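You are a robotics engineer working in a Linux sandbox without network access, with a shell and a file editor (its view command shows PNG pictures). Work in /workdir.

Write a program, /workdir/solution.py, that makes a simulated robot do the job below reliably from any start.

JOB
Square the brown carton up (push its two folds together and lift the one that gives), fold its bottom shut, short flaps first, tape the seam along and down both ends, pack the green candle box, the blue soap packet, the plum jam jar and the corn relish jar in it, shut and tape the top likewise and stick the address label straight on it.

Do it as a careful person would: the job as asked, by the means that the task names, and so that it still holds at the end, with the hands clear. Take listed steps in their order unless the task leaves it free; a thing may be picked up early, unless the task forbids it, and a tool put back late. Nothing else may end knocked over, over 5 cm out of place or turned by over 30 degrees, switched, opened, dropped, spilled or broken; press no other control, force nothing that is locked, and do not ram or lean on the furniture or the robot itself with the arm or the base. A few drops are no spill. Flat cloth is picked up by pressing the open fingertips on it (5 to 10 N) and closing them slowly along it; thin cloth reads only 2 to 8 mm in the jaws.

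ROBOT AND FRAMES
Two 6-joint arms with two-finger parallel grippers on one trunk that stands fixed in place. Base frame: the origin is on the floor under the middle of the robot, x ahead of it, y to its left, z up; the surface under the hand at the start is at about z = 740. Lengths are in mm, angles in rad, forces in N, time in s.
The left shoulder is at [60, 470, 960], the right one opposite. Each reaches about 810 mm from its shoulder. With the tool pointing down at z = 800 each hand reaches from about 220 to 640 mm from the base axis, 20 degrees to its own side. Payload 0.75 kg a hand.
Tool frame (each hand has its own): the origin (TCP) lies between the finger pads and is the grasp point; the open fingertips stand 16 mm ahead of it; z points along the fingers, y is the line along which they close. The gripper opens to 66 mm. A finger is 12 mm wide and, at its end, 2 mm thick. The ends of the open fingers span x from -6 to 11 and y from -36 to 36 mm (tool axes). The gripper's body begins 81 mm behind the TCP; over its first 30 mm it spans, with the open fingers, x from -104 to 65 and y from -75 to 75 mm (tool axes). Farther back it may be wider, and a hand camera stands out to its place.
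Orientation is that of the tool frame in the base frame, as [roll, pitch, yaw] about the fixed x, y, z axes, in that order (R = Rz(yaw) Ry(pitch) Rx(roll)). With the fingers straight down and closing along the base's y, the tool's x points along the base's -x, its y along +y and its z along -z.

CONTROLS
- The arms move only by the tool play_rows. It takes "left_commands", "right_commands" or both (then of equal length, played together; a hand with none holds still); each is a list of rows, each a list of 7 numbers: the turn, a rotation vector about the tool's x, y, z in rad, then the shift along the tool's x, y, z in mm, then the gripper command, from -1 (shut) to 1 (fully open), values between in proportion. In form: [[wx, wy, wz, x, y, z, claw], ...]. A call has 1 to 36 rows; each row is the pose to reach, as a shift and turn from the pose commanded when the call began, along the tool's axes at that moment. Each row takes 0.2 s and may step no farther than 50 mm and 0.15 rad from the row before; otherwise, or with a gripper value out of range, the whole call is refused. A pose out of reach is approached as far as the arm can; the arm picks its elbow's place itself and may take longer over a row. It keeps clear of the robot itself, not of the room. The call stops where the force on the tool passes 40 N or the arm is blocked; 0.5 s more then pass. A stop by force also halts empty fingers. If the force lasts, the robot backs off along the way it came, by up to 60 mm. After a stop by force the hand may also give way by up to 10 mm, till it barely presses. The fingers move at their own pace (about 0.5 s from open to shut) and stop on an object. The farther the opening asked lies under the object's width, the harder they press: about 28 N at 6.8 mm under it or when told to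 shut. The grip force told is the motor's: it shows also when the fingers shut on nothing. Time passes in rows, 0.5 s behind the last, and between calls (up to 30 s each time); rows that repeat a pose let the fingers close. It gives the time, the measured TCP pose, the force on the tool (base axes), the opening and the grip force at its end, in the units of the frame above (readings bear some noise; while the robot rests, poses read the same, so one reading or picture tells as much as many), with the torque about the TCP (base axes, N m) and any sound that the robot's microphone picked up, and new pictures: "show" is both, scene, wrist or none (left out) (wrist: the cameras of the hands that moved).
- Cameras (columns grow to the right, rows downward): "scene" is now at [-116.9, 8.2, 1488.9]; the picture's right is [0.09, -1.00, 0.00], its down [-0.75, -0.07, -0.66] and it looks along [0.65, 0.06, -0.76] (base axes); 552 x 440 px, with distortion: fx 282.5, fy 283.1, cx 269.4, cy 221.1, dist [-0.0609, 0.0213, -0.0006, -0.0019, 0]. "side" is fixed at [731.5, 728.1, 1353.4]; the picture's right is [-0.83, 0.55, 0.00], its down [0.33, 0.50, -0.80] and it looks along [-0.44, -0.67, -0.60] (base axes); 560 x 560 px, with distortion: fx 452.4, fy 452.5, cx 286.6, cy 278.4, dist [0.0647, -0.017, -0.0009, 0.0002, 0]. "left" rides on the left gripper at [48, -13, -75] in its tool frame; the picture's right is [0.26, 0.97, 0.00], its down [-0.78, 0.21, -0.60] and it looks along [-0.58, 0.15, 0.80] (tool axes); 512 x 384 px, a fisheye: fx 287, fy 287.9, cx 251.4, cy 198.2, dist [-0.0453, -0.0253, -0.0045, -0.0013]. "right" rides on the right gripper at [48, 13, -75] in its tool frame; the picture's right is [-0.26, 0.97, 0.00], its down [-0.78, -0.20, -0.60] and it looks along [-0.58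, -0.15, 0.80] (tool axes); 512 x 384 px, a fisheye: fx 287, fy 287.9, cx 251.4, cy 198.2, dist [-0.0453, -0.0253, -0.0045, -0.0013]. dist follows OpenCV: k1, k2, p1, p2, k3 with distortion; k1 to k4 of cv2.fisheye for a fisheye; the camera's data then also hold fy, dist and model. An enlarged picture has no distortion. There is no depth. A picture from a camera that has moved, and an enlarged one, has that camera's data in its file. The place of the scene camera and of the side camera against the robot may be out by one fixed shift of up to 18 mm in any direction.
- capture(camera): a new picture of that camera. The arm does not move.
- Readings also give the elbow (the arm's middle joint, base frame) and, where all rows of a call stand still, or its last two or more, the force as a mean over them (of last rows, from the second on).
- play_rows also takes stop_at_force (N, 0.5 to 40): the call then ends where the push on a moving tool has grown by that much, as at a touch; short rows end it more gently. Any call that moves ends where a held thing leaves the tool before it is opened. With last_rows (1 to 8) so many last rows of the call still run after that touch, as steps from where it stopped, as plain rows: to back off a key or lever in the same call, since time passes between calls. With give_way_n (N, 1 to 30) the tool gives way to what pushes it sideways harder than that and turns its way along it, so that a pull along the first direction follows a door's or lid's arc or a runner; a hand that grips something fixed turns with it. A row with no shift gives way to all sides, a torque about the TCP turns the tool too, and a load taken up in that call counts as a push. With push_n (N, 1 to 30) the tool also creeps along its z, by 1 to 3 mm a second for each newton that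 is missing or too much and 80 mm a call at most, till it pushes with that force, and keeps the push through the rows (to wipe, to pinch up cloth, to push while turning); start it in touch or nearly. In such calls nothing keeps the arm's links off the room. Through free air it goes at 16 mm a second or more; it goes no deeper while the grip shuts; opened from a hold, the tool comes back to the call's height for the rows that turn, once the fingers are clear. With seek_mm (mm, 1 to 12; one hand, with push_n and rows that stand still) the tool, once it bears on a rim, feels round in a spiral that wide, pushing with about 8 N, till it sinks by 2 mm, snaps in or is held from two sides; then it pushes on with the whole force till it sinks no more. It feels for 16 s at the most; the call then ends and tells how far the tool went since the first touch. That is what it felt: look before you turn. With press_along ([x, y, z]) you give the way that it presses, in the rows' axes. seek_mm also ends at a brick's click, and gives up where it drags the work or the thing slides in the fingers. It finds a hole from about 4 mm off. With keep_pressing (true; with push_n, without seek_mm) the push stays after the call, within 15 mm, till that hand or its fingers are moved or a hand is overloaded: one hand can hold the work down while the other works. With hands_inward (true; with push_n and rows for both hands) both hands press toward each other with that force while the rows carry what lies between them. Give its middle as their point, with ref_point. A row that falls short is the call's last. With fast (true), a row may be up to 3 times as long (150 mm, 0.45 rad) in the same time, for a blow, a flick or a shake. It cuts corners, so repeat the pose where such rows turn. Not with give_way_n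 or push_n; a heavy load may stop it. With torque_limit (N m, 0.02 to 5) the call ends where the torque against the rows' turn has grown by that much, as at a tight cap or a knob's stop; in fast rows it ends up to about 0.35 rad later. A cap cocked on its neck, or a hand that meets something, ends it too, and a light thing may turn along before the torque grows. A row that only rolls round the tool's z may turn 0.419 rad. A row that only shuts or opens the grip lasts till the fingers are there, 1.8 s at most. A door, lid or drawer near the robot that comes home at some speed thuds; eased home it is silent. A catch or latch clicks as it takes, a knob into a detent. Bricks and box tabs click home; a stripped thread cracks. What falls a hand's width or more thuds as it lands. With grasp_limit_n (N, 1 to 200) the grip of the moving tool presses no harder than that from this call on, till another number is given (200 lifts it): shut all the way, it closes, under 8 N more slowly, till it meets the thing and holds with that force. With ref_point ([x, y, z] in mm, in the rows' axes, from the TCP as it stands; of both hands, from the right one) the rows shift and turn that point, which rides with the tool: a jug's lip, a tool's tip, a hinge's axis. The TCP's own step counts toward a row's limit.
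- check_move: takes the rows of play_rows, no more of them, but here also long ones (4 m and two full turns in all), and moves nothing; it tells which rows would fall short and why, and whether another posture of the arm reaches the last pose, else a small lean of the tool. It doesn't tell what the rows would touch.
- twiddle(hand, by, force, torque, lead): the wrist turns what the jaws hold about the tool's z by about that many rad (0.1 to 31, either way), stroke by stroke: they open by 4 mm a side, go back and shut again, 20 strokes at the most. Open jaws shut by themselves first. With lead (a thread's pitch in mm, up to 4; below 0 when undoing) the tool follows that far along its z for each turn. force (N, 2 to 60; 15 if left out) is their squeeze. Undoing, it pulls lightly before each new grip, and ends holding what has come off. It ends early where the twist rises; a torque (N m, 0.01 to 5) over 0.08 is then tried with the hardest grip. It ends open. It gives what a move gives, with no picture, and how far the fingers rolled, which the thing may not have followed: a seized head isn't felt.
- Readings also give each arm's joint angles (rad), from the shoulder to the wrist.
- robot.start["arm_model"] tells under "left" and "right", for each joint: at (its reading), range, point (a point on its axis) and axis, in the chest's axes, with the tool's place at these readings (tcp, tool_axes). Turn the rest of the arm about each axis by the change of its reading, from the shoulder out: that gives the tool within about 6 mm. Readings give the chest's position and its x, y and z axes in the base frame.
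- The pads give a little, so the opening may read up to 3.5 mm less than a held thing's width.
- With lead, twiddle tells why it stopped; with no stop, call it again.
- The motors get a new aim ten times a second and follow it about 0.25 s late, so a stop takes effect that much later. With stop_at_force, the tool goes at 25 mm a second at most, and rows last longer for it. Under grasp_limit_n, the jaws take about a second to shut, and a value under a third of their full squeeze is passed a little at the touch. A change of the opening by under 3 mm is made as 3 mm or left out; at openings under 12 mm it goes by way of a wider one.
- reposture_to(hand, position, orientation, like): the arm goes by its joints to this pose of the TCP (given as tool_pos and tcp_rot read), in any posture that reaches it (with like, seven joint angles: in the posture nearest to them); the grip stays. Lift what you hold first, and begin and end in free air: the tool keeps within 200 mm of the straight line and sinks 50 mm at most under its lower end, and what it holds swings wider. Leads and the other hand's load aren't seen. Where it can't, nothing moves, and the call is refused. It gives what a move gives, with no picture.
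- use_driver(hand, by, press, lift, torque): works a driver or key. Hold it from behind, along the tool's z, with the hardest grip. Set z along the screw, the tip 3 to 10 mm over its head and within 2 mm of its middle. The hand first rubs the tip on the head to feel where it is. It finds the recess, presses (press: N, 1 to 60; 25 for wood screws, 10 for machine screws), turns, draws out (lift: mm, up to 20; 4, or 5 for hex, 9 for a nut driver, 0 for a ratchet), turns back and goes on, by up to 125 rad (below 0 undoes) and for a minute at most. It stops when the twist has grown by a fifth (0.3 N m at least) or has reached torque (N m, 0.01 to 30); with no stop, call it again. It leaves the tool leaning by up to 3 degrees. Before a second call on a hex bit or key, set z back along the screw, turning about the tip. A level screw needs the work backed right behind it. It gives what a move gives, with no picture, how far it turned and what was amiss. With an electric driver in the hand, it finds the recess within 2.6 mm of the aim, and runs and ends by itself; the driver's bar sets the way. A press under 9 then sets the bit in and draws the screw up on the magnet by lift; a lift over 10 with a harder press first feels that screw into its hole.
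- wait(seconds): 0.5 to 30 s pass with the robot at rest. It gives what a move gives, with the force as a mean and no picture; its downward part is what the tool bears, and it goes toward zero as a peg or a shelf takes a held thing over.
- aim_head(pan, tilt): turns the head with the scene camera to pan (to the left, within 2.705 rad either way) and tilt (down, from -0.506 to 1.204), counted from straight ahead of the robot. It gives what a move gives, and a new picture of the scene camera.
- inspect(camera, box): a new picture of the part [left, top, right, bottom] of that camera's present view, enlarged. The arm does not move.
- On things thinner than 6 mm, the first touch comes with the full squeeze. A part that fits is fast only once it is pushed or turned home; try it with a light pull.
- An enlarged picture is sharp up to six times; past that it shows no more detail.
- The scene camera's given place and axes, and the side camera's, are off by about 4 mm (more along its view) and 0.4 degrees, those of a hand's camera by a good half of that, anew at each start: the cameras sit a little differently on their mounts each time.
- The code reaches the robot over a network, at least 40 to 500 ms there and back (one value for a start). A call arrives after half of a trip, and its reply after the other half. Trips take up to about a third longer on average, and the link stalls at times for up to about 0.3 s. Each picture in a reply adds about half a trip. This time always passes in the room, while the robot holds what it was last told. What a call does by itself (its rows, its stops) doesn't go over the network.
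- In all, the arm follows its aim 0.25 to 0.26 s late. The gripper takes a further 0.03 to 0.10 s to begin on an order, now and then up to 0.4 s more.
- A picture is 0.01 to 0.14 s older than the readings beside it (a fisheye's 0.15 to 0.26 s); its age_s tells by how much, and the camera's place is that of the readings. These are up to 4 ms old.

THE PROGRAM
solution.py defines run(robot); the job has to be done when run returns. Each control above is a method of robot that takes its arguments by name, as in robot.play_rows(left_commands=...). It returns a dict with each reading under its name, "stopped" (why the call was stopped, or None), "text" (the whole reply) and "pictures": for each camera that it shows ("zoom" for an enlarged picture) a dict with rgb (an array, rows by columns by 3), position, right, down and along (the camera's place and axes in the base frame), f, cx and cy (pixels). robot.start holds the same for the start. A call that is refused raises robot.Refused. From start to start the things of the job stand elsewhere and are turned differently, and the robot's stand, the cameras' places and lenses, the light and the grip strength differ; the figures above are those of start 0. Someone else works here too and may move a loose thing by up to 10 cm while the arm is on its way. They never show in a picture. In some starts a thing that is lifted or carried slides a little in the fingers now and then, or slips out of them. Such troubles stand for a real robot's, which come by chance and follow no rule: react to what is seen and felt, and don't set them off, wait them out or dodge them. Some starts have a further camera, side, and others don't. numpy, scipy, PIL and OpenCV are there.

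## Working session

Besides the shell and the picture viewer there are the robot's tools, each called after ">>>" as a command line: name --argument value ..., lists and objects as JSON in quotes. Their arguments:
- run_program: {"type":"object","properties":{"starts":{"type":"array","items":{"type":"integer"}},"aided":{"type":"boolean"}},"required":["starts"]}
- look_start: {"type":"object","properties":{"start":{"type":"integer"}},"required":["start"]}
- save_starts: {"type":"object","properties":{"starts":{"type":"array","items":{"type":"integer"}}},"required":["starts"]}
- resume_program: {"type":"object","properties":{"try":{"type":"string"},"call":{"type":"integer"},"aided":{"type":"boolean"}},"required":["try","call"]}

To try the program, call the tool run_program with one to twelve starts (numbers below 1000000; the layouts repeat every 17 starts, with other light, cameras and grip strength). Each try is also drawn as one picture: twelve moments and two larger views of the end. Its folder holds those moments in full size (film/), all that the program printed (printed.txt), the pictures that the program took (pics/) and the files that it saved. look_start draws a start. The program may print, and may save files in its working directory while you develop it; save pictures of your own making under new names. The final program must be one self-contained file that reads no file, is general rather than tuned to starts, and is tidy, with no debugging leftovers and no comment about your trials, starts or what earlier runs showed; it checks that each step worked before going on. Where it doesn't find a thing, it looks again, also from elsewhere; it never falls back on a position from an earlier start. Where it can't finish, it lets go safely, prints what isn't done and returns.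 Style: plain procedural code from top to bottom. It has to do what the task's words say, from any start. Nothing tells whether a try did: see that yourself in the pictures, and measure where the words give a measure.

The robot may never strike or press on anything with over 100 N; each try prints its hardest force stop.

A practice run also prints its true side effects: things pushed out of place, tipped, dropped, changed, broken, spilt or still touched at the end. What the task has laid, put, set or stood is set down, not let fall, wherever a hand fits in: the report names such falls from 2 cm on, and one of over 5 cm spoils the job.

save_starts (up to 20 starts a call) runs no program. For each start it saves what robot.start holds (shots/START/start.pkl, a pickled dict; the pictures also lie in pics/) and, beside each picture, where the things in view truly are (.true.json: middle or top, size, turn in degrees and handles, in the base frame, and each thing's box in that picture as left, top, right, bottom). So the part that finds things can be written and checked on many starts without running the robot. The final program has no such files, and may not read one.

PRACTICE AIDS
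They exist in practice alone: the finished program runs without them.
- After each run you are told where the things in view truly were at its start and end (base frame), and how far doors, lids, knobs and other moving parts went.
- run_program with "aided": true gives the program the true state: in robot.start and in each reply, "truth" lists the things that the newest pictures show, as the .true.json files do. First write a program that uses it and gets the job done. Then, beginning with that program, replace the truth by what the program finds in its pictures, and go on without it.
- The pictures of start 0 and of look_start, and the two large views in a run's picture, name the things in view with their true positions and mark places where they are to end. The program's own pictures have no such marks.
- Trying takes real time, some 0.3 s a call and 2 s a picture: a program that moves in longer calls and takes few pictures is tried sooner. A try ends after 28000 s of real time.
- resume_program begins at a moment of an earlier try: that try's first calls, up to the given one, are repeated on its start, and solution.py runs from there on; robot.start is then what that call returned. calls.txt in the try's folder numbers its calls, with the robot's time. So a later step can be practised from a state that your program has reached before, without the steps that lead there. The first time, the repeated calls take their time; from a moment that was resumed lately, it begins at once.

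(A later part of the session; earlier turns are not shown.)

```bash
cd /workdir && cat lib2.py
```

```text
import numpy as np, cv2, time, pickle, base64
from scipy.spatial.transform import Rotation as Rot
np.set_printoptions(precision=1,suppress=True,linewidth=160)
HANDS=('left','right')
SIDE={'left':1.0,'right':-1.0}
X,Y,Z=np.eye(3)
LIMITS=np.array([[-3.0,3.0],[-1.78,1.19],[0.07,3.07],[-3.0,3.0],[-1.80,2.16],[-3.0,3.0]])
UPPER=np.hypot(59.55,300.0); CRANK=np.arctan2(59.55,300.0)
S={}; ARM={}; W={}
class Trouble(Exception): pass
def unit(v):
    v=np.asarray(v,float); return v/np.linalg.norm(v)
def turn(axis,deg): return Rot.from_rotvec(unit(axis)*np.radians(deg)).as_matrix()
def rpy(r): return Rot.from_euler('xyz',r).as_matrix()
def axes(z,y):
    z=unit(z); y=np.asarray(y,float); y=unit(y-z*(y@z)); return np.column_stack([np.cross(y,z),y,z])
def axes_x(z,x): return axes(z,np.cross(z,x))
def Rz(a): c,s=np.cos(a),np.sin(a); return np.array([[c,-s,0],[s,c,0],[0,0,1.]])
def Ry(a): c,s=np.cos(a),np.sin(a); return np.array([[c,0,s],[0,1.,0],[-s,0,c]])
def sind(a): return np.sin(np.radians(a))
def cosd(a): return np.cos(np.radians(a))
def shoulder(h): return np.array([60.0,470.0*SIDE[h],960.0])
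def fk(h,q):
    s=-SIDE[h]; A=Rz(s*q[0]); F=A@Ry(q[1]+q[2]); R=F@Rz(s*q[3])@Ry(q[4])@Rz(s*q[5])
    return shoulder(h)+A@Ry(q[1])@[59.55,0,300.0]+300.0*F[:,2]+199.7*R[:,2],R
def ik_all(h,p,R):
    s=-SIDE[h]; w=p-199.7*R[:,2]-shoulder(h); d=np.linalg.norm(w)
    if d>UPPER+299.0 or d<60: return []
    az=np.arctan2(w[1],w[0]); pitch=np.arctan2(np.hypot(w[0],w[1]),w[2])
    a=np.arccos((UPPER**2+d*d-300.0**2)/(2*UPPER*d)); b=np.arccos((300.0**2+d*d-UPPER**2)/(600.0*d))
    q1=pitch-a-CRANK; q2=pitch+b-q1
    W=(Rz(az)@Ry(q1+q2)).T@R; out=[]
    for sg in (1,-1):
        q4=sg*np.arccos(np.clip(W[2,2],-1,1))
        out.append(np.array([s*az,q1,q2,s*np.arctan2(sg*W[1,2],sg*W[0,2]),q4,s*np.arctan2(sg*W[2,1],-sg*W[2,0])]))
    return out
def margin(q): return min((q-LIMITS[:,0]).min(),(LIMITS[:,1]-q).min())
def ik(h,p,R,near):
    c=[q for q in ik_all(h,np.asarray(p,float),R) if margin(q)>0]
    return min(c,key=lambda q:np.abs(q-near).sum()) if c else None
def joints(h): return np.delete(np.array(S['r'][h+'_joint angles'],float),2)
def pose(h): return np.array(S['r'][h+'_tool_pos'],float),rpy(S['r'][h+'_tcp_rot'])
def force(h): return np.array(S['r'][h+'_contact_force'],float)
def gap(h): return S['r'][h+'_finger_gap']
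def angle(A,B): return np.linalg.norm(Rot.from_matrix(A.T@B).as_rotvec())
def aim(h): return ARM[h]['aim']
def play_of(q):
    r=UPPER*np.sin(q[1]+CRANK)+300*np.sin(q[1]+q[2])
    return np.array([4,11+0.021*r,9.5,4,6,4])/1000, np.array([0,0.07*(r-235),0,0,3,0])/1000
def adopt(h):
    """The commanded pose is the measured one."""
    a=ARM[h]; p,R=pose(h); a['cmd']=(p,R); a['aim']=[p,R,a['aim'][2]]
    q=ik(h,p,R,joints(h)); q=joints(h) if q is None else q
    w,sag=play_of(q); a['q']=q; a['target']=q+a['bias']; a['slack']=np.clip((sag-a['bias'])/w,-1,1)
def init(robot,anchor=False):
    S['robot']=robot; S['r']=robot.start
    for h in HANDS:
        ARM[h]={'aim':[None,None,1.0 if gap(h)>60 else -1.0],'bias':np.zeros(6)}
        adopt(h)
    if 'SAVED' in globals():
        a,w=pickle.loads(base64.b64decode(SAVED)); ARM.update(a); W.update(w)
    keep()
def keep():
    with open('state.pkl','ab') as f: pickle.dump((S['r']['time'],pickle.dumps((ARM,W))),f)
def reanchor(h):
    p,R=pose(h)
    S['r']=S['robot'].reposture_to(hand=h,position=[float(v) for v in p],orientation=[float(v) for v in S['r'][h+'_tcp_rot']],like=S['r'][h+'_joint angles'])
    adopt(h)
    if not any('measured one' in l for l in extra(S['r'])): ARM[h]['cmd']=(p,R)
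def extra(r):
    return [l for l in r['text'].split('\n') if not l.startswith(('time','left_','right_','chest','head pan','left joints','right joints','stops so far'))]
def show(tag='',hands=HANDS):
    r=S['r']
    for h in hands:
        p,R=pose(h)
        print(f"{tag} {h[0]} t={r['time']} p={p} e={p-aim(h)[0]} ae={np.degrees(angle(R,aim(h)[1])):.1f} F={force(h)} gap={gap(h)}/{r[h+'_finger_force']}")
    if extra(r): print('    ',[l[:110] for l in extra(r)[:1]])
def blend(a,b,t):
    return [a[0]+(b[0]-a[0])*t,a[1]@Rot.from_rotvec(Rot.from_matrix(a[1].T@b[1]).as_rotvec()*t).as_matrix(),b[2]]
def divide(seqs,step,ang):
    n=len(next(iter(seqs.values()))); out={h:[] for h in seqs}
    for i in range(1,n):
        m=int(max(1,*[np.ceil(max(np.linalg.norm(s[i][0]-s[i-1][0])/step,angle(s[i][1],s[i-1][1])/ang)-1e-6) for s in seqs.values()]))
        for h,s in seqs.items(): out[h]+=[blend(s[i-1],s[i],(j+1)/m) for j in range(m)]
    return out
def play(keys,step=25.0,ang=0.11,**kw):
    """keys: {hand: [(p,R,grip), ...]}; None keeps the last value."""
    full={}
    for h in keys:
        seq=[aim(h)]
        for k in keys[h]:
            k=list(k)+[None]*(3-len(k))
            seq.append([seq[-1][i] if k[i] is None else (np.asarray(k[i],float) if i<2 else k[i]) for i in range(3)])
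        full[h]=seq
    n=max(len(s) for s in full.values())
    for h in full: full[h]+=[full[h][-1]]*(n-len(full[h]))
    want=divide(full,step,ang); cmds={}; new={}
    for h in want:
        a=dict(ARM[h]); cmds[h]=[[*a['cmd'],a['aim'][2]]]
        for p,R,g in want[h]:
            q=ik(h,p,R,a['q'])
            if q is None or np.abs(q-a['q']).max()>0.7: raise Trouble(f'{h} hand cannot reach {p} z={R[:,2].round(2).tolist()} from {a["q"].round(2).tolist()} {None if q is None else q.round(2).tolist()}')
            t=q+a['bias']; a['slack']=np.clip(a['slack']+(t-a['target'])/0.001,-1,1); a['target']=t; a['q']=q
            w,sag=play_of(q); cmds[h].append([*fk(h,t+w*a['slack']-sag),g])
        a['aim']=want[h][-1]; new[h]=a
    path=divide(cmds,49.0,0.148)
    N=len(next(iter(path.values()))); size=int(np.ceil(N/np.ceil(N/36)))
    pic=kw.pop('show',None)
    for h in new: ARM[h]=new[h]
    for i in range(0,N,size):
        args=dict(kw)
        if pic and i+size>=N: args['show']=pic
        for h in path:
            p0,R0=ARM[h]['cmd']
            args[h+'_commands']=[[float(v) for v in (*Rot.from_matrix(R0.T@R).as_rotvec(),*(R0.T@(p-p0)),g)] for p,R,g in path[h][i:i+size]]
        r=S['r']=S['robot'].play_rows(**args)
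        for h in path:
            ARM[h]['cmd']=tuple(path[h][i:i+size][-1][:2])
            if r['stopped'] and "row's line" in r['stopped']:
                k=i+int(r['stopped'].split('row ')[1].split()[0].strip(':'))-1
                a,b=(path[h][k-1] if k else cmds[h][0]),path[h][k]
                d=b[0]-a[0]; t=(pose(h)[0]-a[0])@d/max(d@d,1e-6)
                slack=ARM[h]['slack']; adopt(h); ARM[h]['cmd']=(a[0]+t*d,blend(a,b,np.clip(t,0,1))[1])
            elif r['stopped'] or 'push_n' in kw or 'give_way_n' in kw or h+' hand out of reach' in r['text']: adopt(h)
        if r['stopped'] or 'out of reach' in r['text']: print('!!',r['time'],[l[:260] for l in extra(r)[:2]])
        if r['stopped'] and 'held thing' in r['stopped'] and not ARM['left'].get('holds') and not ARM['right'].get('holds'):
            k=(i+int(r['stopped'].split('row ')[1].split()[0].strip(':'))-1)*len(want[h])//N
            return play({h:want[h][k:] for h in want},step,ang,**kw)
        if r['stopped'] or 'out of reach' in r['text']: break
    keep()
    return r
def go(h,p=None,R=None,g=None,**kw): return play({h:[(p,R,g)]},**kw)
def settle(hands,tol=1.2,n=3):
    for _ in range(n):
        todo=[h for h in hands if np.linalg.norm(pose(h)[0]-aim(h)[0])>tol or angle(pose(h)[1],aim(h)[1])>0.02]
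        if not todo: return
        for h in todo:
            q=ik(h,*pose(h),joints(h)); q=joints(h) if q is None else q
            e=ARM[h]['q']-q; e[np.abs(e)<0.0015]=0
            ARM[h]['bias']=np.clip(ARM[h]['bias']+0.8*e,-0.04,0.04)
        play({h:[(None,)] for h in todo})
def joint_keys(h,p,R,g=None,near=None):
    q0=ARM[h]['q']; q1=ik(h,p,R,q0 if near is None else near)
    if q1 is None: raise Trouble(f'no ik {h} {p} {R}')
    n=int(np.ceil(np.abs(q1-q0).max()/0.08))+1
    return [(*fk(h,q0+(q1-q0)*(i+1)/n),g) for i in range(n)]
def swing(h,p,R,g=None,near=None,**kw):
    kw.setdefault('step',45); kw.setdefault('ang',0.14)
    return play({h:joint_keys(h,p,R,g,near)},**kw)
def proj(pic,P):
    d=np.asarray(P,float)-pic['position']; x,y,z=d@pic['right'],d@pic['down'],d@pic['along']
    if pic.get('model')=='fisheye':
        r=np.hypot(x,y); t=np.arctan2(r,z); k=pic['dist']; td=t*(1+k[0]*t**2+k[1]*t**4+k[2]*t**6+k[3]*t**8)
        return np.array([pic['cx']+pic['f']*td*x/r,pic['cy']+pic['fy']*td*y/r])
    return np.array([pic['cx']+pic['f']*x/z,pic['cy']+pic.get('fy',pic['f'])*y/z])
def zoom(cam,P,w,pic=None):
    pic=pic or S['robot'].start['pictures'].get(cam) or S['robot'].capture(camera=cam)['pictures'][cam]
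    u=proj(pic,P); H,W=pic['rgb'].shape[:2]; k=H/W
    return S['robot'].inspect(camera=cam,box=[int(max(0,u[0]-w)),int(max(0,u[1]-w*k)),int(min(W-1,u[0]+w)),int(min(H-1,u[1]+w*k))])
def truth(r): return {t['name']:t for t in r.get('truth',[])}
def carton_truth(r,tag=''):
    T=truth(r); s=''
    for n,t in sorted(T.items()):
        if n=='brown carton': s=f"c={t['centre']} yaw={t['yaw']} tilt={t['tilt']} z={t['foot_top_z']} "+s
        elif n.startswith('brown carton') and 'now' in t: s+=' '+''.join(w[0] for w in n.split()[2:])+f"={t['now']:.0f}"
    print(tag,'TRUTH',s)
def tip(P,R): return P-16*R[:,2]
def lag(h,d): return (aim(h)[0]-pose(h)[0])@d
def feel(hands,d,reach,step=3.0,limit=2.5):
    """Step along d till each hand trails its aim by limit more than at first."""
    base={h:lag(h,d) for h in hands}; todo=list(hands); out={}
    for i in range(int(reach/step)):
        play({h:[(aim(h)[0]+step*d,)] for h in todo})
        for h in list(todo):

            if lag(h,d)-base[h]>limit: todo.remove(h); out[h]=pose(h)
        if not todo: return out
    raise Trouble('nothing felt')
def edge(P,R): return P-R@[11,0,16]
def thing(r,name,tag=''):
    t=truth(r).get(name)
    print(tag,name,None if t is None else {k:t[k] for k in ('centre','yaw','tilt','foot_top_z','handles') if k in t})
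    return t
ROLLER=np.array([141,-50.5,0.]); GRIP=np.array([-55,-17,-4.]); RT=turn(Y,14)@np.diag([1.,-1,-1])
_c=np.array([[cosd(a),sind(a),0] for a in range(0,360,10)])
HULL=np.vstack([ROLLER+12*_c+[0,0,z] for z in (-28,26)]+[[32,8,z]+54*_c for z in (-24,24)]+[[[-35,-35,-29],[-35,10,-29]]])
def gunR(psi,th,rho): return turn(Z,psi)@turn(Y,th)@turn(X,rho)
def gun_key(P,G,g=None): return (P+G@(GRIP-ROLLER),G@RT,g)
def on_nose(P,G,dz=0):
    P=P.copy(); P[2]=740+dz-((HULL-ROLLER)@G.T)[:,2].min(); return gun_key(P,G)
def gun_truth(r,tag=''):
    t=truth(r).get('red tape gun')
    if t is None: print(tag,'no gun'); return
    p,R=pose('left'); G=R@RT.T
    print(tag,'gun in hand: centre',G.T@(np.array(t['centre'])-p)+GRIP,'handle',G.T@(np.array(t['handles'][0])-p)+GRIP-[-93.3,-17.2,0],t['tilt'],t['foot_top_z'],'gap',gap('left'),'Tq',(G.T@S['r']['left_wrist_torque']).round(2).tolist())
TIP=np.array([5,0,16.])
def at(P,R,g=None): return (P-R@TIP,R,g)
def leaning(d,deg,flip=1):
    """Fingers down, their tips leaning toward d by deg; the camera's side faces d (flip=-1: away)."""
    return axes_x(-Z*cosd(deg)+d*sind(deg),flip*(d*cosd(deg)+Z*sind(deg)))
def swing2(goals,**kw):
    q0={h:ARM[h]['q'] for h in goals}; q1={}
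    for h,k in goals.items():
        q1[h]=ik(h,k[0],k[1],k[3] if len(k)>3 else q0[h])
        if q1[h] is None: raise Trouble(f'no ik {h} {k[0]} {k[1]}')
    n=int(np.ceil(max(np.abs(q1[h]-q0[h]).max() for h in goals)/0.08))+1
    kw.setdefault('step',45); kw.setdefault('ang',0.14)
    return play({h:[(*fk(h,q0[h]+(q1[h]-q0[h])*(i+1)/n),goals[h][2]) for i in range(n)] for h in goals},**kw)
def look(P,w=150,tag='',cam='side'):
    r=zoom(cam,P,w,W.get(cam)); carton_truth(r,tag)
    T=truth(r); print('     ',{n[13:]:t['centre'] for n,t in T.items() if n.endswith('wall')})
    return r
def both(seq,**kw): return play({h:[k[h] for k in seq] for h in seq[0]},**kw)
def finger(P,R,w,side): return (P-R@[2,side*(w/2+1),16],R,w/33-1)
def vee(T1,T2,x,z):
    """Fingertips at T1 and T2, tool x as given, pointing roughly along z; returns the key."""
    y=unit(T2-T1); y=y*np.sign(np.cross(x,y)@z); R=axes(np.cross(x,y),y); return ((T1+T2)/2-R@[2,0,16],R,min(1,np.linalg.norm(T2-T1)/33-1))
def parts(r): return {n[13:]:np.array(t['centre']) for n,t in truth(r).items() if n.startswith('brown carton')}
def look(P,w=150,tag='',cam='side'):
    r=zoom(cam,P,w,W.get(cam)); carton_truth(r,tag); W['truth']=list({**{t['name']:t for t in W.get('truth',[])},**truth(r)}.values()); keep(); return r
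def hand_balls(w):
    B=[]
    for s in (1,-1):
        for x,y,z,r in ((-3,2,13,3),(8,2,13,3),(-5,4,0,6),(9,4,0,6),(-10,7,-20,8),(11,7,-20,8),(-17,13,-42,10),(13,13,-42,10),(0,12,-62,16)): B.append((x,s*(w/2+y),z,r))
        B+=[(x,s*y,-87,14) for x in (-10,10) for y in (12,37,62)]
    return np.array(B+[(49,0,-75,16),(-45,0,-110,15),(-76,0,-103,25),(-100,0,-103,25),(0,0,-122,33),(0,0,-160,33),(0,0,-200,33)],float)
def arm_balls(h,Q,w):
    """Centres (n,m,3) and radii (m) of the balls that stand for an arm in the postures Q."""
    Q=np.atleast_2d(Q); s=-SIDE[h]
    A=Rot.from_euler('ZY',np.c_[s*Q[:,0],Q[:,1]]); F=Rot.from_euler('ZY',np.c_[s*Q[:,0],Q[:,1]+Q[:,2]])
    R=(F*Rot.from_euler('ZYZ',np.c_[s*Q[:,3],Q[:,4],s*Q[:,5]])).as_matrix()
    elbow=shoulder(h)+A.apply([59.55,0,300]); wrist=elbow+F.apply([0,0,300]); H=hand_balls(w)
    if ARM[h].get('load') is not None: H=np.vstack([H,ARM[h]['load']])
    P=wrist[:,None]+np.einsum('nij,mj->nmi',R,H[:,:3]+[0,0,199.7])
    t=np.arange(1,7)[None,:,None]/6
    return np.concatenate([P,wrist[:,None]*(1-t)+elbow[:,None]*t,elbow[:,None]*(1-t[:,:3])+shoulder(h)*t[:,:3]],1),np.r_[H[:,3],[40,40,28,28,30,40],[35]*3]
def block(c,size,R=np.eye(3)): return (np.asarray(c,float),np.asarray(size,float)/2,R)
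ROOM={'table':block([500,0,640],[2000,3000,200]),'plate':block([-20,0,790],[400,1400,130])}
def width(h): return 33*(1+aim(h)[2])
def clearance(h,Q,w,skip=(),why=False):
    P,r=arm_balls(h,Q,w); out={}
    for n,(c,half,R) in {**ROOM,**W.get('things',{})}.items():
        if n.startswith(tuple(skip)): continue
        d=np.abs((P-c)@R)-half; out[n]=(np.linalg.norm(np.maximum(d,0),axis=2)+np.minimum(d.max(2),0)-r).min(1)
    o=HANDS[h=='left']
    if 'arm' not in skip:
        P2,r2=arm_balls(o,ARM[o]['q'],width(o)); out['arm']=(np.linalg.norm(P[:,:,None]-P2,axis=3)-r[:,None]-r2).min((1,2))-10
    if why: return {n:round(v.min()) for n,v in out.items() if v.min()<25}
    return np.min(list(out.values()),0)
def trace(h,keys,q):
    """The postures along keys from the posture q on, or None where the arm can't follow."""
    out=[q]
    for k in divide({h:[list(k) for k in keys]},30,0.12)[h] if len(keys)>1 else []:
        q=ik(h,k[0],k[1],out[-1])
        if q is None or np.abs(q-out[-1]).max()>0.6: return None
        out.append(q)
    return np.array(out)
def posture(h,keys):
    """The posture at the first key from which the arm follows all keys best."""
    found=[Q for Q in (trace(h,keys,q) for q in ik_all(h,*keys[0][:2]) if margin(q)>0) if Q is not None]
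    if not found: return None
    return max(found,key=lambda Q:min(0.15,min(margin(q) for q in Q))-0.005*np.abs(Q[0]-ARM[h]['q']).sum())
def travel(h,keys,again=2,**kw):
    """Go round the things to the first of keys."""
    Q=ARM[h].get('next')
    if Q is None or np.linalg.norm(fk(h,Q[0])[0]-keys[0][0])>0.5: Q=posture(h,keys)
    if Q is None: raise Trouble(f'the {h} hand cannot reach {keys[0][0]}')
    ARM[h]['bias']=np.zeros(6); q0,q1=ARM[h]['q'],Q[0]; g=keys[0][2]; w=max(width(h),33*(1+g)); rng=np.random.default_rng(0)
    c0,c1=clearance(h,[q0,q1],w); best=None
    def line(a,b): return np.linspace(a,b,int(np.abs(b-a).max()/0.07)+2)[1:]
    for i in range(400):
        vias=[]
        for t in ([],[0.5],[0.1,0.9])[min(i,1+i%2)]:
            v=q0+(q1-q0)*t+rng.normal(0,min(0.5,0.1+i/300),6)*[0.7,0.6,0.7,1,1,1]-[0,0.15,0,0,0,0]
            vias.append(np.clip(v,LIMITS[:,0]+0.1,LIMITS[:,1]-0.1))
        nodes=[q0]+vias+[q1]; path=np.vstack([line(a,b) for a,b in zip(nodes,nodes[1:])])
        need=np.minimum(25,np.minimum(c0-2+60*np.abs(path-q0).max(1),c1-2+60*np.abs(path-q1).max(1)))
        short=max(0,(need-clearance(h,path,w)).max()); cost=len(path)+20*short+8*np.abs(np.diff(path[:,3]))[np.abs(path[1:,4])<0.2].sum()
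        if best is None or cost<best[0]: best=(cost,short,path)
        if best[1]==0 and (i==0 or i>40): break
    if best[1]>15: raise Trouble(f'no free way for the {h} hand: {clearance(h,best[2],w,why=True)} {c0:.0f} {c1:.0f}')
    r=play({h:[(*fk(h,q),g) for q in best[2]]},step=48,ang=0.14,**kw)
    if np.abs(joints(h)-q1).max()>0.3 and not r['stopped']:
        print('travel again',joints(h).round(2).tolist(),q1.round(2).tolist()); adopt(h)
        if again: return travel(h,keys,again-1,**kw)
    return r
def set_things(T):
    th=W.setdefault('things',{})
    for n in ('green candle box','blue soap packet','plum jam jar','corn relish jar','red tape gun'):
        if n in T: th[n]=block(T[n]['centre'],T[n]['size'],turn(Z,T[n]['yaw']))
    if 'address label' in T:
        t=T['address label']; R=turn(Z,t['yaw']); th['feeder']=block(np.array(t['centre'])+R@[0,14,-37],[120,142,78],R)
def tube(r=None,tag=''):
    """Standing tube from the truth: centre, long direction u, end wall direction d, angle."""
    T=truth(look(W.get('C',np.array([380,-30,873.])),200,tag)); t=T['brown carton']; y=np.radians(t['yaw']); u=-np.array([np.cos(y),np.sin(y),0]); n=np.cross(u,Z)
    lw=[abs(k-T['brown carton '+w+' wall']['now']) for w,k in (('left',0),('right',0),('back',180)) if 'brown carton '+w+' wall' in T][0]; d=-u*cosd(lw)+n*sind(lw); C=np.array(t['centre'])+85*d; W['C']=C
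    return C,u,d,lw
def flap(C,out,half,zh,r,f,R,along=0):
    P=C+out*half+Z*zh+r*(-out*sind(f)+Z*cosd(f))+2*(out*cosd(f)+Z*sind(f))+along*np.cross(Z,out)
    return (P-R@[2,0,16],R,-1)
def box_block(C,u,size=(244,174,271)): W['things']['carton']=block(C,size,np.column_stack([u,np.cross(Z,u),Z]))
def heading(yaw): return turn(Z,-yaw)@Y
def choose(h,options,skip=('carton',),tell=True):
    """The list of keys that the arm follows with most room to spare."""
    best=None
    for i,keys in enumerate(options):
        for q in ik_all(h,*keys[0][:2]):
            Q=trace(h,keys,q) if margin(q)>0 else None
            if Q is None: continue
            m=min(margin(q) for q in Q); c=clearance(h,Q,33*(1+max(k[2] for k in keys)),skip+('arm',)).min()
            score=min(m,0.2)*50+min(np.abs(Q[:,4]).min(),0.35)*30+min(c,15)-0.25*np.abs(Q[0]-ARM[h]['q']).sum()-0.02*i
            if best is None or score>best[0]: best=(score,keys,Q,i,m,c)
    if best is None: raise Trouble(f'the {h} hand cannot reach {options[0][0][0]}')
    if tell: print(h,'option',best[3],'margin %.2f clear %.0f q4 %.2f'%(best[4],best[5],np.abs(best[2][:,4]).min()))
    ARM[h]['next']=best[2]; return best[1]
def put(P,R,w,side=0): return (P-R@[2,side*(w/2+1),16],R,w/33-1)
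def approach(make,hands=HANDS):
    for attempt in range(3):
        C,u,d,lw=tube(); box_block(C,u,(244+174*abs(cosd(lw)),174*sind(lw),271)); set_things({t['name']:t for t in W['truth']})
        K={h:choose(h,make(h,C,u,lw)) for h in hands}
        for h in hands: travel(h,K[h])
        if np.linalg.norm(tube()[0]-C)<6: settle(hands); return K
        print('MOVED')
    raise Trouble('moved')
```

```bash
cd /workdir && cat mk.py dry.py g0.py g1.py tmp/gt.py
```

```text
import sys,pickle,base64,glob
src=open('lib2.py').read()+open(sys.argv[1]).read()
if len(sys.argv)>2:
    d=glob.glob(f'runs/{int(sys.argv[2]):03d}_*')[0]; t=[float(l.split()[1]) for l in open(d+'/calls.txt') if l.split()[0]==sys.argv[3]][0]
    f=open(d+'/state.pkl','rb'); best=None
    while True:
        try: s=pickle.load(f)
        except EOFError: break
        if s[0]<=t+0.06: best=s
    print(d,'state of',best[0],'for',t); src+=f"\nSAVED={base64.b64encode(best[1])!r}\n"
open('solution.py','w').write(src)
"""Kinematics-only stand-in for the robot: python3 dry.py START [file]"""
import sys,pickle,json,glob,runpy,copy,numpy as np
from scipy.spatial.transform import Rotation as Rot
import lib2 as K
class Fake:
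    class Refused(Exception): pass
    def __init__(s,n):
        s.start=pickle.load(open(f'shots/{n}/start.pkl','rb')); T={}
        for f in glob.glob(f'shots/{n}/pics/*.true.json'):
            for t in json.load(open(f))['things']: T[t['name']]=t
        s.start['truth']=list(T.values()); s.r=dict(s.start); s.calls=0; s.log=[]
        s.cmd={h:(np.array(s.r[h+'_tool_pos']),K.rpy(s.r[h+'_tcp_rot'])) for h in K.HANDS}
        s.q={h:np.delete(np.array(s.r[h+'_joint angles']),2) for h in K.HANDS}
        s.slack={h:np.zeros(6) for h in K.HANDS}; s.qc={h:s.q[h].copy() for h in K.HANDS}
    def out(s,dt=0.1):
        s.calls+=1; s.r=dict(s.r); s.r['time']=round(s.r['time']+dt,1); s.r['stopped']=None; s.r['text']=''; return s.r
    def play_rows(s,**kw):
        r=s.out(0)
        for h in K.HANDS:
            rows=kw.get(h+'_commands')
            if not rows: continue
            assert len(rows)<=36
            p0,R0=s.cmd[h]
            for row in rows:
                p=p0+R0@row[3:6]; R=R0@Rot.from_rotvec(row[:3]).as_matrix()
                q=K.ik(h,p,R,s.qc[h])
                if q is None: print('DRY: out of reach',h,p); continue
                if np.abs(q-s.qc[h]).max()>0.5: print('DRY: jump',h,p,(q-s.qc[h]).round(2).tolist())
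                s.qc[h]=q; w,sag=K.play_of(q); s.q[h]=np.clip(s.q[h],q+sag-w,q+sag+w); s.log.append((h,s.q[h].copy()))
            s.cmd[h]=(p,R); pm,Rm=K.fk(h,s.q[h])
            if pm[2]<757: pm[2]=757
            r[h+'_tool_pos']=pm.tolist(); r[h+'_tcp_rot']=Rot.from_matrix(Rm).as_euler('xyz').tolist()
            r[h+'_joint angles']=np.insert(s.q[h],2,0).tolist(); r[h+'_finger_gap']=max(33*(1+rows[-1][6]),0); n=len(rows)
        r['time']=round(r['time']+0.2*n+0.6,1)
        return r
    def wait(s,seconds): return s.out(seconds)
    def capture(s,camera): return s.out()
    def inspect(s,camera,box):
        r=s.out(); r['pictures']=dict(r['pictures'],zoom=r['pictures'][camera]); return r
    def aim_head(s,pan,tilt): return s.out()
if __name__=='__main__':
    import base64,os
    R=Fake(int(sys.argv[1])); M=runpy.run_path(sys.argv[2] if len(sys.argv)>2 else 'solution.py')
    if 'SAVED' in M:
        a,w=pickle.loads(base64.b64decode(M['SAVED']))
        if 'truth' in w: R.start['truth']=R.r['truth']=w['truth']
        for h in K.HANDS:
            R.cmd[h]=a[h]['cmd']; R.q[h]=a[h]['q'].copy(); R.qc[h]=a[h]['q'].copy(); p,Rm=K.fk(h,R.q[h])
            for r in (R.start,R.r): r[h+'_tool_pos']=p.tolist(); r[h+'_tcp_rot']=Rot.from_matrix(Rm).as_euler('xyz').tolist(); r[h+'_joint angles']=np.insert(R.q[h],2,0).tolist()
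    try: M['run'](R)
    finally:
        if os.path.exists('state.pkl'): os.remove('state.pkl')
    print('DRY done',R.calls,'calls',R.r['time'],'s')
def frame():
    C,u,d,lw=tube(); box_block(C,u); W['O']=C+Z*51; W['O'][2]=927; W['B']=np.column_stack([u,np.cross(Z,u),Z])
def pt(a,b,c): return W['O']+W['B']@[a,b,c]
def where(P): return W['B'].T@(P-W['O'])
def slant(end,lean,roll,sg):
    u,n,_=W['B'].T
    return axes(-(Z*cosd(roll)+n*sind(roll))*cosd(lean)-end*u*sind(lean),sg*(n*cosd(roll)-Z*sind(roll)))
def diag(gamma,lean,sg):
    u,n,_=W['B'].T; o=-u*cosd(gamma)-n*sind(gamma); return leaning(-o,lean,sg)
def longf(side,a,r,f): return pt(a,side*(86-r*sind(f)+2*cosd(f)),r*cosd(f)+2*sind(f))
def short(end,r,f,lean,w,b=0,out=0): return put(pt(end*(120+out-r*sind(f)+2*cosd(f)),b,-4+r*cosd(f)+2*sind(f)),slant(end,lean,0,-end),w)


def gun(a,c,beta,b=0):
    u=W['B'][:,0]; return gun_key(pt(a,b,c),gunR(np.degrees(np.arctan2(-u[1],-u[0])),beta,90),-1)
def roller(): 
    p,R=pose('left'); return where(p+R@RT.T@(ROLLER-GRIP))
def see(tag,P=None,w=110,cams=('scene',)):
    for cam in cams: r=zoom(cam,pt(*roller()) if P is None else P,w if cam=='side' else w*0.5,W.get(cam))
    carton_truth(r,tag); show(tag); print('   roller',roller(),[ (n,t) for n,t in truth(r).items() if 'tape' in n and 'gun' not in n])
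def frame():
    C,u,d,lw=tube(); box_block(C,u); W['O']=C+Z*51; W['O'][2]=927; W['B']=np.column_stack([u,np.cross(Z,u),Z])
def pt(a,b,c): return W['O']+W['B']@[a,b,c]
def where(P): return W['B'].T@(P-W['O'])
def slant(end,lean,roll,sg):
    u,n,_=W['B'].T
    return axes(-(Z*cosd(roll)+n*sind(roll))*cosd(lean)-end*u*sind(lean),sg*(n*cosd(roll)-Z*sind(roll)))
def diag(gamma,lean,sg):
    u,n,_=W['B'].T; o=-u*cosd(gamma)-n*sind(gamma); return leaning(-o,lean,sg)
def longf(side,a,r,f): return pt(a,side*(86-r*sind(f)+2*cosd(f)),r*cosd(f)+2*sind(f))
def short(end,r,f,lean,w,b=0,out=0): return put(pt(end*(120+out-r*sind(f)+2*cosd(f)),b,-4+r*cosd(f)+2*sind(f)),slant(end,lean,0,-end),w)


def gun(a,c,beta,b=0):
    u=W['B'][:,0]; return gun_key(pt(a,b,c),gunR(np.degrees(np.arctan2(-u[1],-u[0])),beta,90),-1)
def roller(): 
    p,R=pose('left'); return where(p+R@RT.T@(ROLLER-GRIP))
def see(tag,P=None,w=110,cams=('scene',)):
    for cam in cams: r=zoom(cam,pt(*roller()) if P is None else P,w if cam=='side' else w*0.5,W.get(cam))
    carton_truth(r,tag); show(tag); print('   roller',roller(),[ (n,t) for n,t in truth(r).items() if 'tape' in n and 'gun' not in n])

def run(robot):
    init(robot); c=np.array([550,306,769.]); psi=-82
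    G=gunR(psi,0,0); N=c+G@ROLLER; H,R,_=gun_key(N,G); h='left'
    keys=[(H+Z*80,R,0.6),(H+Z*40,R,0.6),(H,R,0.6)]+[on_nose(N,gunR(psi,th,rho),-1)[:2]+(-1,) for th,rho in [(10,0),(25,10),(40,30),(55,50),(70,70)]]
    keys+=[gun_key(N+Z*60,gunR(psi,75,90),-1),gun_key(N+Z*190,gunR(psi,78,90),-1),gun(60,45,85,80),gun(-120,45,92,80),gun(-165,20,95,30),gun(-165,-50,95)]
    rest=[gun(-136,-50,95),gun(-136,14,95),gun(0,14,60),gun(136,14,45),gun(136,-60,35),gun(140,-60,70)]
    choose(h,[keys+rest],skip=('carton','red','table')); print(ARM[h]['next'][::8].round(2).tolist())
    travel(h,keys); play({h:keys[1:2]}); settle([h])
    go(h,H,step=15); play({h:[(None,None,-1),(None,),(None,)]})
    play({h:keys[3:8]},step=15,ang=0.08); play({h:keys[8:]},step=25,ang=0.08); settle([h])
    gun_truth(zoom('side',pt(-165,0,0),110)); see('start')
    for a in (-150,-142,-136,-130,-124):
        go(h,*gun(a,-50,95),step=5); show(f'a={a}',[h])
    see('pressed',cams=('side','scene'))
    for c in (-30,-10):
        go(h,*gun(-124,c,95),step=5); see(f'c={c}',cams=('side','scene'))
import sys; sys.path.insert(0,'/workdir')
from lib2 import *
exec(open('/workdir/g0.py').read())
def load(q,m=0.6,com=None):
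    h='left'; p,R=fk(h,q); e=Rz(-q[0])@X; s=shoulder(h)
    el=s+Rz(-q[0])@Ry(q[1])@[59.55,0,300.]; w=p-199.7*R[:,2]
    com=p+R@RT.T@(np.array([20,0,0])-GRIP) if com is None else com
    pts=[(0.79,s+Rz(-q[0])@Ry(q[1])@[21,0,264.]),(0.32,el+(w-el)*0.35),(0.415,el+(w-el)*0.84),(0.115,w+47*R[:,2]),(0.6,w+110*R[:,2]),(m,com)]
    return sum(mm*9.81*(P-s)@e for mm,P in pts)/1000
def best(k):
    c=[q for q in ik_all('left',k[0],k[1]) if q[4]<0]
    return c[0] if c else None
if __name__=='__main__':
  print('053 stuck',load(np.array([1.55,0.88,1.01,1.1,-1.07,-1.16])),load(np.array([1.53,0.97,1.21,1.14,-1.07,-1.03])))
  G=gunR(-90,75,90); q=ik_all('left',np.array([506,133,978.]),G@np.diag([-1.,1,-1]))[0]; print('020 ok',load(q,com=np.array([506,120,905.])))
  G=gunR(-82,75,90); q=ik_all('left',np.array([521,177,1022.]),G@np.diag([-1.,1,-1]))[0]; print('019 ok',load(q,com=np.array([530,150,950.])))
  print('053 ok',load(np.array([0.89,0.55,1.77,1.06,-1.4,-0.45])),load(np.array([0.85,0.75,1.47,1.46,-1.55,-0.52])))
  for z in (927,843):
   for C,yaw in (((349,-11),34),((375,0),45),((375,0),55),((375,15),55),((375,0),65),((375,10),75),((430,0),55),((430,0),70)):
    u=heading(yaw); W['O']=np.array([*C,z]); W['B']=np.column_stack([u,np.cross(Z,u),Z])
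    Q=[best(k) for k in (gun(-156,-50,92),gun(-136,-50,92),gun(-136,14,92),gun(0,14,70),gun(136,14,50),gun(136,-60,45),gun(140,-60,70))]
    print(z,C,yaw,[None if q is None else round(load(q),1) for q in Q],'margin %.2f q4 %.2f'%(min(margin(q) for q in Q if q is not None),min(abs(q[4]) for q in Q if q is not None)))
```

```bash
cd /workdir && cat runs/052_start3/solution.py | tail -40 | cut -c1-260; ls runs/053_start3/pics | tail -30; cat runs/053_start3/printed.txt | cut -c1-250; cat job.py | cut -c1-220; cat e2.py | cut -c1-220
```

```text
def frame():
    C,u,d,lw=tube(); box_block(C,u); W['O']=C+Z*51; W['O'][2]=927; W['B']=np.column_stack([u,np.cross(Z,u),Z])
def pt(a,b,c): return W['O']+W['B']@[a,b,c]
def where(P): return W['B'].T@(P-W['O'])
def slant(end,lean,roll,sg):
    u,n,_=W['B'].T
    return axes(-(Z*cosd(roll)+n*sind(roll))*cosd(lean)-end*u*sind(lean),sg*(n*cosd(roll)-Z*sind(roll)))
def diag(gamma,lean,sg):
    u,n,_=W['B'].T; o=-u*cosd(gamma)-n*sind(gamma); return leaning(-o,lean,sg)
def longf(side,a,r,f): return pt(a,side*(86-r*sind(f)+2*cosd(f)),r*cosd(f)+2*sind(f))
def short(end,r,f,lean,w,b=0,out=0): return put(pt(end*(120+out-r*sind(f)+2*cosd(f)),b,-4+r*cosd(f)+2*sind(f)),slant(end,lean,0,-end),w)


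def gun(a,c,beta,b=0):
    u=W['B'][:,0]; return gun_key(pt(a,b,c),gunR(np.degrees(np.arctan2(-u[1],-u[0])),beta,90),-1)
def roller(): 
    p,R=pose('left'); return where(p+R@RT.T@(ROLLER-GRIP))
def see(tag,P=None,w=110,cams=('scene',)):
    for cam in cams: r=zoom(cam,pt(*roller()) if P is None else P,w if cam=='side' else w*0.5,W.get(cam))
    carton_truth(r,tag); show(tag); print('   roller',roller(),[ (n,t) for n,t in truth(r).items() if 'tape' in n and 'gun' not in n])

def run(robot):
    init(robot); frame(); u,n,_=W['B'].T; R=aim('right')[1]
    play({'right':[put(longf(-1,-15,64,f),R,0) for f in (70,50,38)]+[put(longf(-1,20,64,38)+Z*25,R,0)]},step=12)
    R=diag(40,45,-1); side=1 if R[:,1]@n<0 else -1
    play({'right':[put(longf(-1,80,58,38)+Z*25,R,66,side)]},step=20); settle(['right'])
    play({'right':[put(longf(-1,80,58,f),R,66,side) for f in (38,55,72,90)]+[put(longf(-1,80,58,90)-Z*6,R,66,side)]},step=7); show('held'); tube()
    play({'left':[(aim('left')[0]+n*20+Z*40,),(aim('left')[0]+n*100+Z*100,)]}); frame()
    g=truth(robot.capture(camera='scene'))['red tape gun']; c=np.array(g['centre']); psi=g['yaw']; print(g)
    G=gunR(psi,0,0); N=c+G@ROLLER; H,R,_=gun_key(N,G); h='left'
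    keys=[(H+Z*80,R,0.6),(H+Z*40,R,0.6),(H,R,0.6)]+[on_nose(N,gunR(psi,th,rho),-1)[:2]+(-1,) for th,rho in [(10,0),(25,10),(40,30),(55,50),(70,70)]]
    keys+=[gun_key(N+Z*60,gunR(psi,75,90),-1),gun_key(N+Z*190,gunR(psi,78,90),-1),gun(60,45,85,80),gun(-120,45,92,80),gun(-165,20,95,30),gun(-165,-50,95)]
    rest=[gun(-136,-50,95),gun(-136,14,95),gun(0,14,60),gun(136,14,45),gun(136,-60,35),gun(140,-60,70)]
    choose(h,[keys+rest],skip=('carton','red','table')); print(ARM[h]['next'][::8].round(2).tolist())
    travel(h,keys); play({h:keys[1:2]}); settle([h])
    go(h,H,step=15); play({h:[(None,None,-1),(None,),(None,)]})
    play({h:keys[3:8]},step=15,ang=0.08); play({h:keys[8:]},step=25,ang=0.08); settle([h])
    gun_truth(zoom('side',pt(-165,0,0),110)); see('start')

SAVED=b'gASVyCAAAAAAAAB9lCiMBGxlZnSUfZQojANhaW2UXZQojBZudW1weS5fY29yZS5tdWx0aWFycmF5lIwMX3JlY29uc3RydWN0lJOUjAVudW1weZSMB25kYXJyYXmUk5RLAIWUQwFilIeUUpQoSwFLA4WUaAiMBWR0eXBllJOUjAJmOJSJiIeUUpQoSwOMATyUTk5OSv////9K/////0sAdJRiiUMYXYMDiod4c0AxFqgr8lsjwExbNJpWdI1A
158_zoom.json
158_zoom.png
174_side.json
174_side.png
175_zoom.json
175_zoom.png
176_scene.json
176_scene.png
177_zoom.json
177_zoom.png
183_zoom.json
183_zoom.png
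184_scene.json
184_scene.png
185_zoom.json
185_zoom.png
187_zoom.json
187_zoom.png
188_scene.json
188_scene.png
189_zoom.json
189_zoom.png
191_zoom.json
191_zoom.png
192_scene.json
192_scene.png
193_zoom.json
193_zoom.png
left option 0 margin 0.09 clear 49 q4 0.87
[[0.33, 0.64, 1.37, 2.91, -1.25, -1.02], [0.48, 0.77, 1.27, 2.59, -1.4, -0.79], [0.79, 0.76, 1.38, 1.85, -1.55, -0.52], [0.89, 0.55, 1.77, 1.06, -1.4, -0.45], [1.04, 0.16, 1.88, 1.02, -1.16, -0.74], [1.47, 0.14, 1.87, 1.0, -1.1, -0.87], [1.58, 0.76, 
!! 255.0 ['the left wrist leant on something, up to 44 N', 'hardest press of base, trunk or arm so far: 44 N']
 gun in hand: centre [ 4.6  6.4 -0.2] handle [ 3.7 11.7  8.8] 95 [827.0, 1153.0] gap 21.8 Tq [0.06, -0.09, -0.04]
start TRUTH c=[274.0, 40.0, 876.0] yaw=-124.0 tilt=90 z=[826.0, 927.0]  bbf=87 btf=3 bw=92 fbf=88 lbf=93 ltf=-0 lw=88 rbf=92
start l t=266.8 p=[ 231.5 -196.3 1051.6] e=[  1.1  -1.2 -17.7] ae=1.3 F=[  0.7 -19.2 -10.5] gap=21.8/24.6
start r t=266.8 p=[385.9  25.8 947.8] e=[ 3.1  2.7 12.1] ae=1.7 F=[-0.1  0.6  4.6] gap=65.9/0.0
     ['hardest press of base, trunk or arm so far: 44 N']
   roller [-162.7    1.8  -66.9] []
!! 268.9 ['hardest press of base, trunk or arm so far: 44 N', 'stopped in row 3 (left hand): the arm was blocked; the commanded pose is now the measured one']
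a=-150 l t=268.9 p=[ 236.4 -190.3 1028.5] e=[0. 0. 0.] ae=0.0 F=[-0.7  8.5 -3.1] gap=21.8/23.9
     ['hardest press of base, trunk or arm so far: 44 N']
!! 270.7 ['hardest press of base, trunk or arm so far: 44 N', 'stopped in row 6 (left hand): the arm was blocked; the commanded pose is now the measured one']
a=-142 l t=270.7 p=[ 238.7 -187.8 1017.3] e=[0. 0. 0.] ae=0.0 F=[ 0.   5.4 -2.5] gap=21.8/24.3
     ['hardest press of base, trunk or arm so far: 44 N']
!! 272.4 ['hardest press of base, trunk or arm so far: 44 N', 'stopped in row 6 (left hand): the arm was blocked; the commanded pose is now the measured one']
a=-136 l t=272.4 p=[ 243.4 -182.6 1001. ] e=[0. 0. 0.] ae=0.0 F=[ 0.   5.  -4.2] gap=21.8/24.3
     ['hardest press of base, trunk or arm so far: 44 N']
!! 274.2 ['hardest press of base, trunk or arm so far: 44 N', 'stopped in row 6 (left hand): the arm was blocked; the commanded pose is now the measured one']
a=-130 l t=274.2 p=[ 244.3 -179.   989. ] e=[0. 0. 0.] ae=0.0 F=[ 0.5  4.  -3.7] gap=21.8/24.4
     ['hardest press of base, trunk or arm so far: 44 N']
!! 276.1 ['hardest press of base, trunk or arm so far: 44 N', 'stopped in row 6 (left hand): the arm was blocked; the commanded pose is now the measured one']
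a=-124 l t=276.1 p=[ 245.1 -175.4  981.2] e=[0. 0. 0.] ae=0.0 F=[-1.8  1.7 -3.5] gap=21.8/24.2
     ['hardest press of base, trunk or arm so far: 44 N']
pressed TRUTH c=[274.0, 40.0, 876.0] yaw=-124.0 tilt=90 z=[826.0, 927.0]  bbf=85 bw=92 fbf=86 lbf=93 ltf=-0 lw=88 rbf=92 rw=88
pressed l t=276.1 p=[ 245.1 -175.4  981.2] e=[0. 0. 0.] ae=0.0 F=[-1.8  1.7 -3.5] gap=21.8/24.2
pressed r t=276.1 p=[386.9  26.8 949.9] e=[ 4.1  3.7 14.2] ae=2.0 F=[-1.1 -2.4  3.4] gap=65.5/0.1
     ['hardest press of base, trunk or arm so far: 44 N']
   roller [-134.1   24.9 -134. ] []
!! 278.6 ['hardest press of base, trunk or arm so far: 44 N', 'stopped in row 7 (left hand): the arm was blocked; the commanded pose is now the measured one']
c=-30 TRUTH c=[274.0, 40.0, 876.0] yaw=-124.0 tilt=90 z=[826.0, 927.0]  bbf=85 bw=92 fbf=86 lbf=93 ltf=-0 lw=88 rbf=92 rw=88
c=-30 l t=278.6 p=[ 245.6 -173.   974.7] e=[0. 0. 0.] ae=0.0 F=[-0.5 -0.7 -2.9] gap=21.8/24.5
c=-30 r t=278.6 p=[387.   27.  950.4] e=[ 4.2  3.9 14.7] ae=2.1 F=[-1.2 -3.4  3.6] gap=65.5/0.0
     ['hardest press of base, trunk or arm so far: 44 N']
   roller [-132.8   29.  -140.2] []
!! 281.2 ['hardest press of base, trunk or arm so far: 44 N', 'stopped in row 7 (left hand): the arm was blocked; the commanded pose is now the measured one']
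c=-10 TRUTH c=[274.0, 41.0, 876.0] yaw=-124.0 tilt=90 z=[826.0, 927.0]  bbf=84 bw=92 fbf=85 lbf=93 ltf=-0 lw=88 rbf=92 rw=88
c=-10 l t=281.2 p=[ 245.2 -171.9  967.9] e=[0. 0. 0.] ae=0.0 F=[-0.1 -1.5 -3.3] gap=21.8/24.5
c=-10 r t=281.2 p=[387.2  27.2 950.9] e=[ 4.4  4.1 15.2] ae=2.3 F=[-2.4 -1.8  3.9] gap=65.5/0.1
     ['hardest press of base, trunk or arm so far: 44 N']
   roller [-132.    34.2 -146.2] []
def square():
    c,u=W['c'],W['u']; a=np.cross(u,Z)
    L=c+121*u-15*a; Rr=c-291*u-15*a; L[2]=Rr[2]=740
    RL=leaning(-u,22); RR=leaning(u,22)
    play({'left':[(edge(L+10*u+Z*150,RL),RL,-1),(edge(L+10*u+Z*10,RL),)],'right':[(edge(Rr-10*u+Z*150,RR),RR,-1),(edge(Rr-10*u+Z*10,RR),)]},step=35)
    settle(HANDS)
    f=feel(HANDS,-Z,30)
    for h,P in (('left',L),('right',Rr)):
        p,R=f[h]; P[2]=(p+R@[11,0,16])[2]
    play({'left':[(edge(L+10*u-Z*.5,RL),RL)],'right':[(edge(Rr-10*u+Z*5.5,RR),RR)]})
    d=14
    play({'left':[(edge(L-d*u-Z*.5,RL),RL)],'right':[(edge(Rr+d*u+Z*5.5,RR),RR)]},step=5); show(f'd={d}')
    def keys(t):
        s=170*(1-cosd(t)); k=np.clip((t-55)/45,0,1)
        RL=leaning(-u,22+17*k); dd=d-4*min(1,t/45)
        return (edge(L-(dd+0.5*s)*u+Z*(-0.5+2.7*k+1.5*min(1,t/30)),RL),RL),(edge(Rr+(dd+0.5*s)*u+Z*(170*sind(t)-0.4),RR),RR)
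    K=[keys(t) for t in np.linspace(2,96,25)[1:]]
    play({'left':[k[0] for k in K],'right':[k[1] for k in K]},step=14); show('arc')
    W['c']=c-95*u; look(W['c']+Z*50)
    play({'left':[(aim('left')[0]+u*20+Z*10,),(aim('left')[0]+u*25+Z*100,)],'right':[(aim('right')[0]-u*50+Z*10,),(aim('right')[0]-u*130+Z*20,)]},step=14)
    T=truth(look(W['c']+Z*50)); W['c']=np.array(T['brown carton']['centre'])
    yaw=np.radians(T['brown carton']['yaw']); W['u']=-np.array([np.cos(yaw),np.sin(yaw),0]); W['angle']=T['brown carton left wall']['now']
def clamp_keys(C,u,half,tilt,roll,flip=1):
    out={}
    for h in HANDS:
        s=SIDE[h]; R=turn(u,roll)@leaning(-s*u,90-tilt,-flip); out[h]=at(C+s*half*u,R,1)
    return out
def both(seq,**kw): return play({h:[k[h] for k in seq] for h in HANDS},**kw)
def stand_up():
    u=W['u']; C=W['c']-85*cosd(W['angle'])*u; C[2]=825
    swing2(clamp_keys(C+Z*60,u,160,30,0)); both([clamp_keys(C,u,135,30,0)]); settle(HANDS); show('beside')
    both([clamp_keys(C,u,108,30,0)],step=6); show('clamp'); look(C)
    both([clamp_keys(C+Z*60,u,108,20,0),clamp_keys(C+Z*110,u,108,0,0)],step=12); show('lifted'); look(C+Z*100)
    both([clamp_keys(C+Z*110,u,108,0,r) for r in (30,60,90)],step=12); show('rolled'); look(C+Z*100)
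    C[2]=875; both([clamp_keys(C,u,108,0,90)],step=8); show('down'); look(C)
    both([clamp_keys(C,u,135,0,90),clamp_keys(C+Z*80,u,160,0,90)],step=15); look(C)
    W['C']=C
def run(robot):
    init(robot)
    T=truth(look(np.array([420,-140,850.]),200)); C=np.array([419,-149,828.]); y0=-2
    W['things']={'carton':block(C,[271,244,174])}; set_things(T)
    A,E=-28,30; ARM['right']['bias']=np.zeros(6)
    def lying(yaw): return turn(Z,-yaw)
    def touch(h,C,yaw,roll,press=4): return C+turn(Z,-yaw)@turn(Y,roll)@[A,SIDE[h]*(122-press),-SIDE[h]*E]
    def hold(C,yaw,roll,press=4,tilt=0):
        B=turn(Z,-yaw)
        RL=B@turn(Y,roll)@leaning(-Y,90-tilt,-1); RR=B@axes_x(Y,-X)
        return {'left':at(touch('left',C,yaw,roll,press),RL,-1),'right':at(touch('right',C,yaw,roll,press),RR,-1)}
    def fold(C,yaw,f,out=0):
        B=turn(Z,-yaw); k={}
        for h in HANDS:
            s=SIDE[h]; P=touch(h,C,yaw,90,4-out)
            Q=C+B@[-s*E,s*(120-42*sind(f)+2*cosd(f)+out),47+42*cosd(f)+2*sind(f)]
            k[h]=vee(P,Q,B@-X,B@(-s*Y-Z))
        return k
    B=lying(y0); F=C+B@[-20,-119,87]
    go('right',*vee(F+B@[0,30,-8],F-Z*45,B@-X,Y),step=8)
    D=np.array([380,-20,873.]); k=hold(C,y0,0,-25,20)
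    play({'left':[(aim('left')[0]+Y*30+Z*10,),(aim('left')[0]+Y*60+Z*150,)]})
    travel('left',[k['left']]+[hold(D+Z*50,0,r)['left'] for r in (0,45,90)]+[fold(D,0,f)['left'] for f in (0,45,90,135)]); settle(['left']); show('beside'); look(C,200)
    go('left',*hold(C,y0,0,4,20)['left'],step=6)
    P=touch('right',C,y0,0); R0=aim('right')[1]; R=B@axes_x(Y*cosd(8)+Z*sind(8),-X); s=-np.sign(R[:,1]@Z)
    play({'right':[finger(P,B@axes_x(Y*cosd(t)-Z*sind(t),-X),60,s) for t in (30,15,0,-8)]+[finger(P,R,w,s) for w in (45,30,15,0)]},step=6); show('clamp'); look(C,200)
    H=np.array([400,-60,945.])
    both([hold(C+Z*40,y0,10,4,10),hold(H-Z*15,0,35,4)],step=12,ang=0.08); show('lifted'); look(H,200)
    both([hold(H,0,r,4) for r in (50,70,90)],step=12); show('rolled'); look(H,200)
    both([hold(D+Z*40-X*20,0,90)],step=12); both([hold(D,0,90)],step=5); show('down'); look(D,200)
    k=hold(D,0,90); both([{h:finger(touch(h,D,0,90),k[h][1],w,-np.sign(k[h][1][:,1]@Z)) for h in HANDS} for w in (15,30,45,60)],step=6); look(D,200)
    last=0
    for f in (45,90,135):
        both([fold(D,0,g) for g in np.linspace(last,f,5)],step=8); show(f'fold {f}'); look(D,200); last=f
    play({h:[(aim(h)[0],None,0.3),(aim(h)[0]+Z*40+SIDE[h]*Y*30,None,0.3),(aim(h)[0]+Z*100+SIDE[h]*Y*90,None,-1)] for h in HANDS},step=10); look(D,200)
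```

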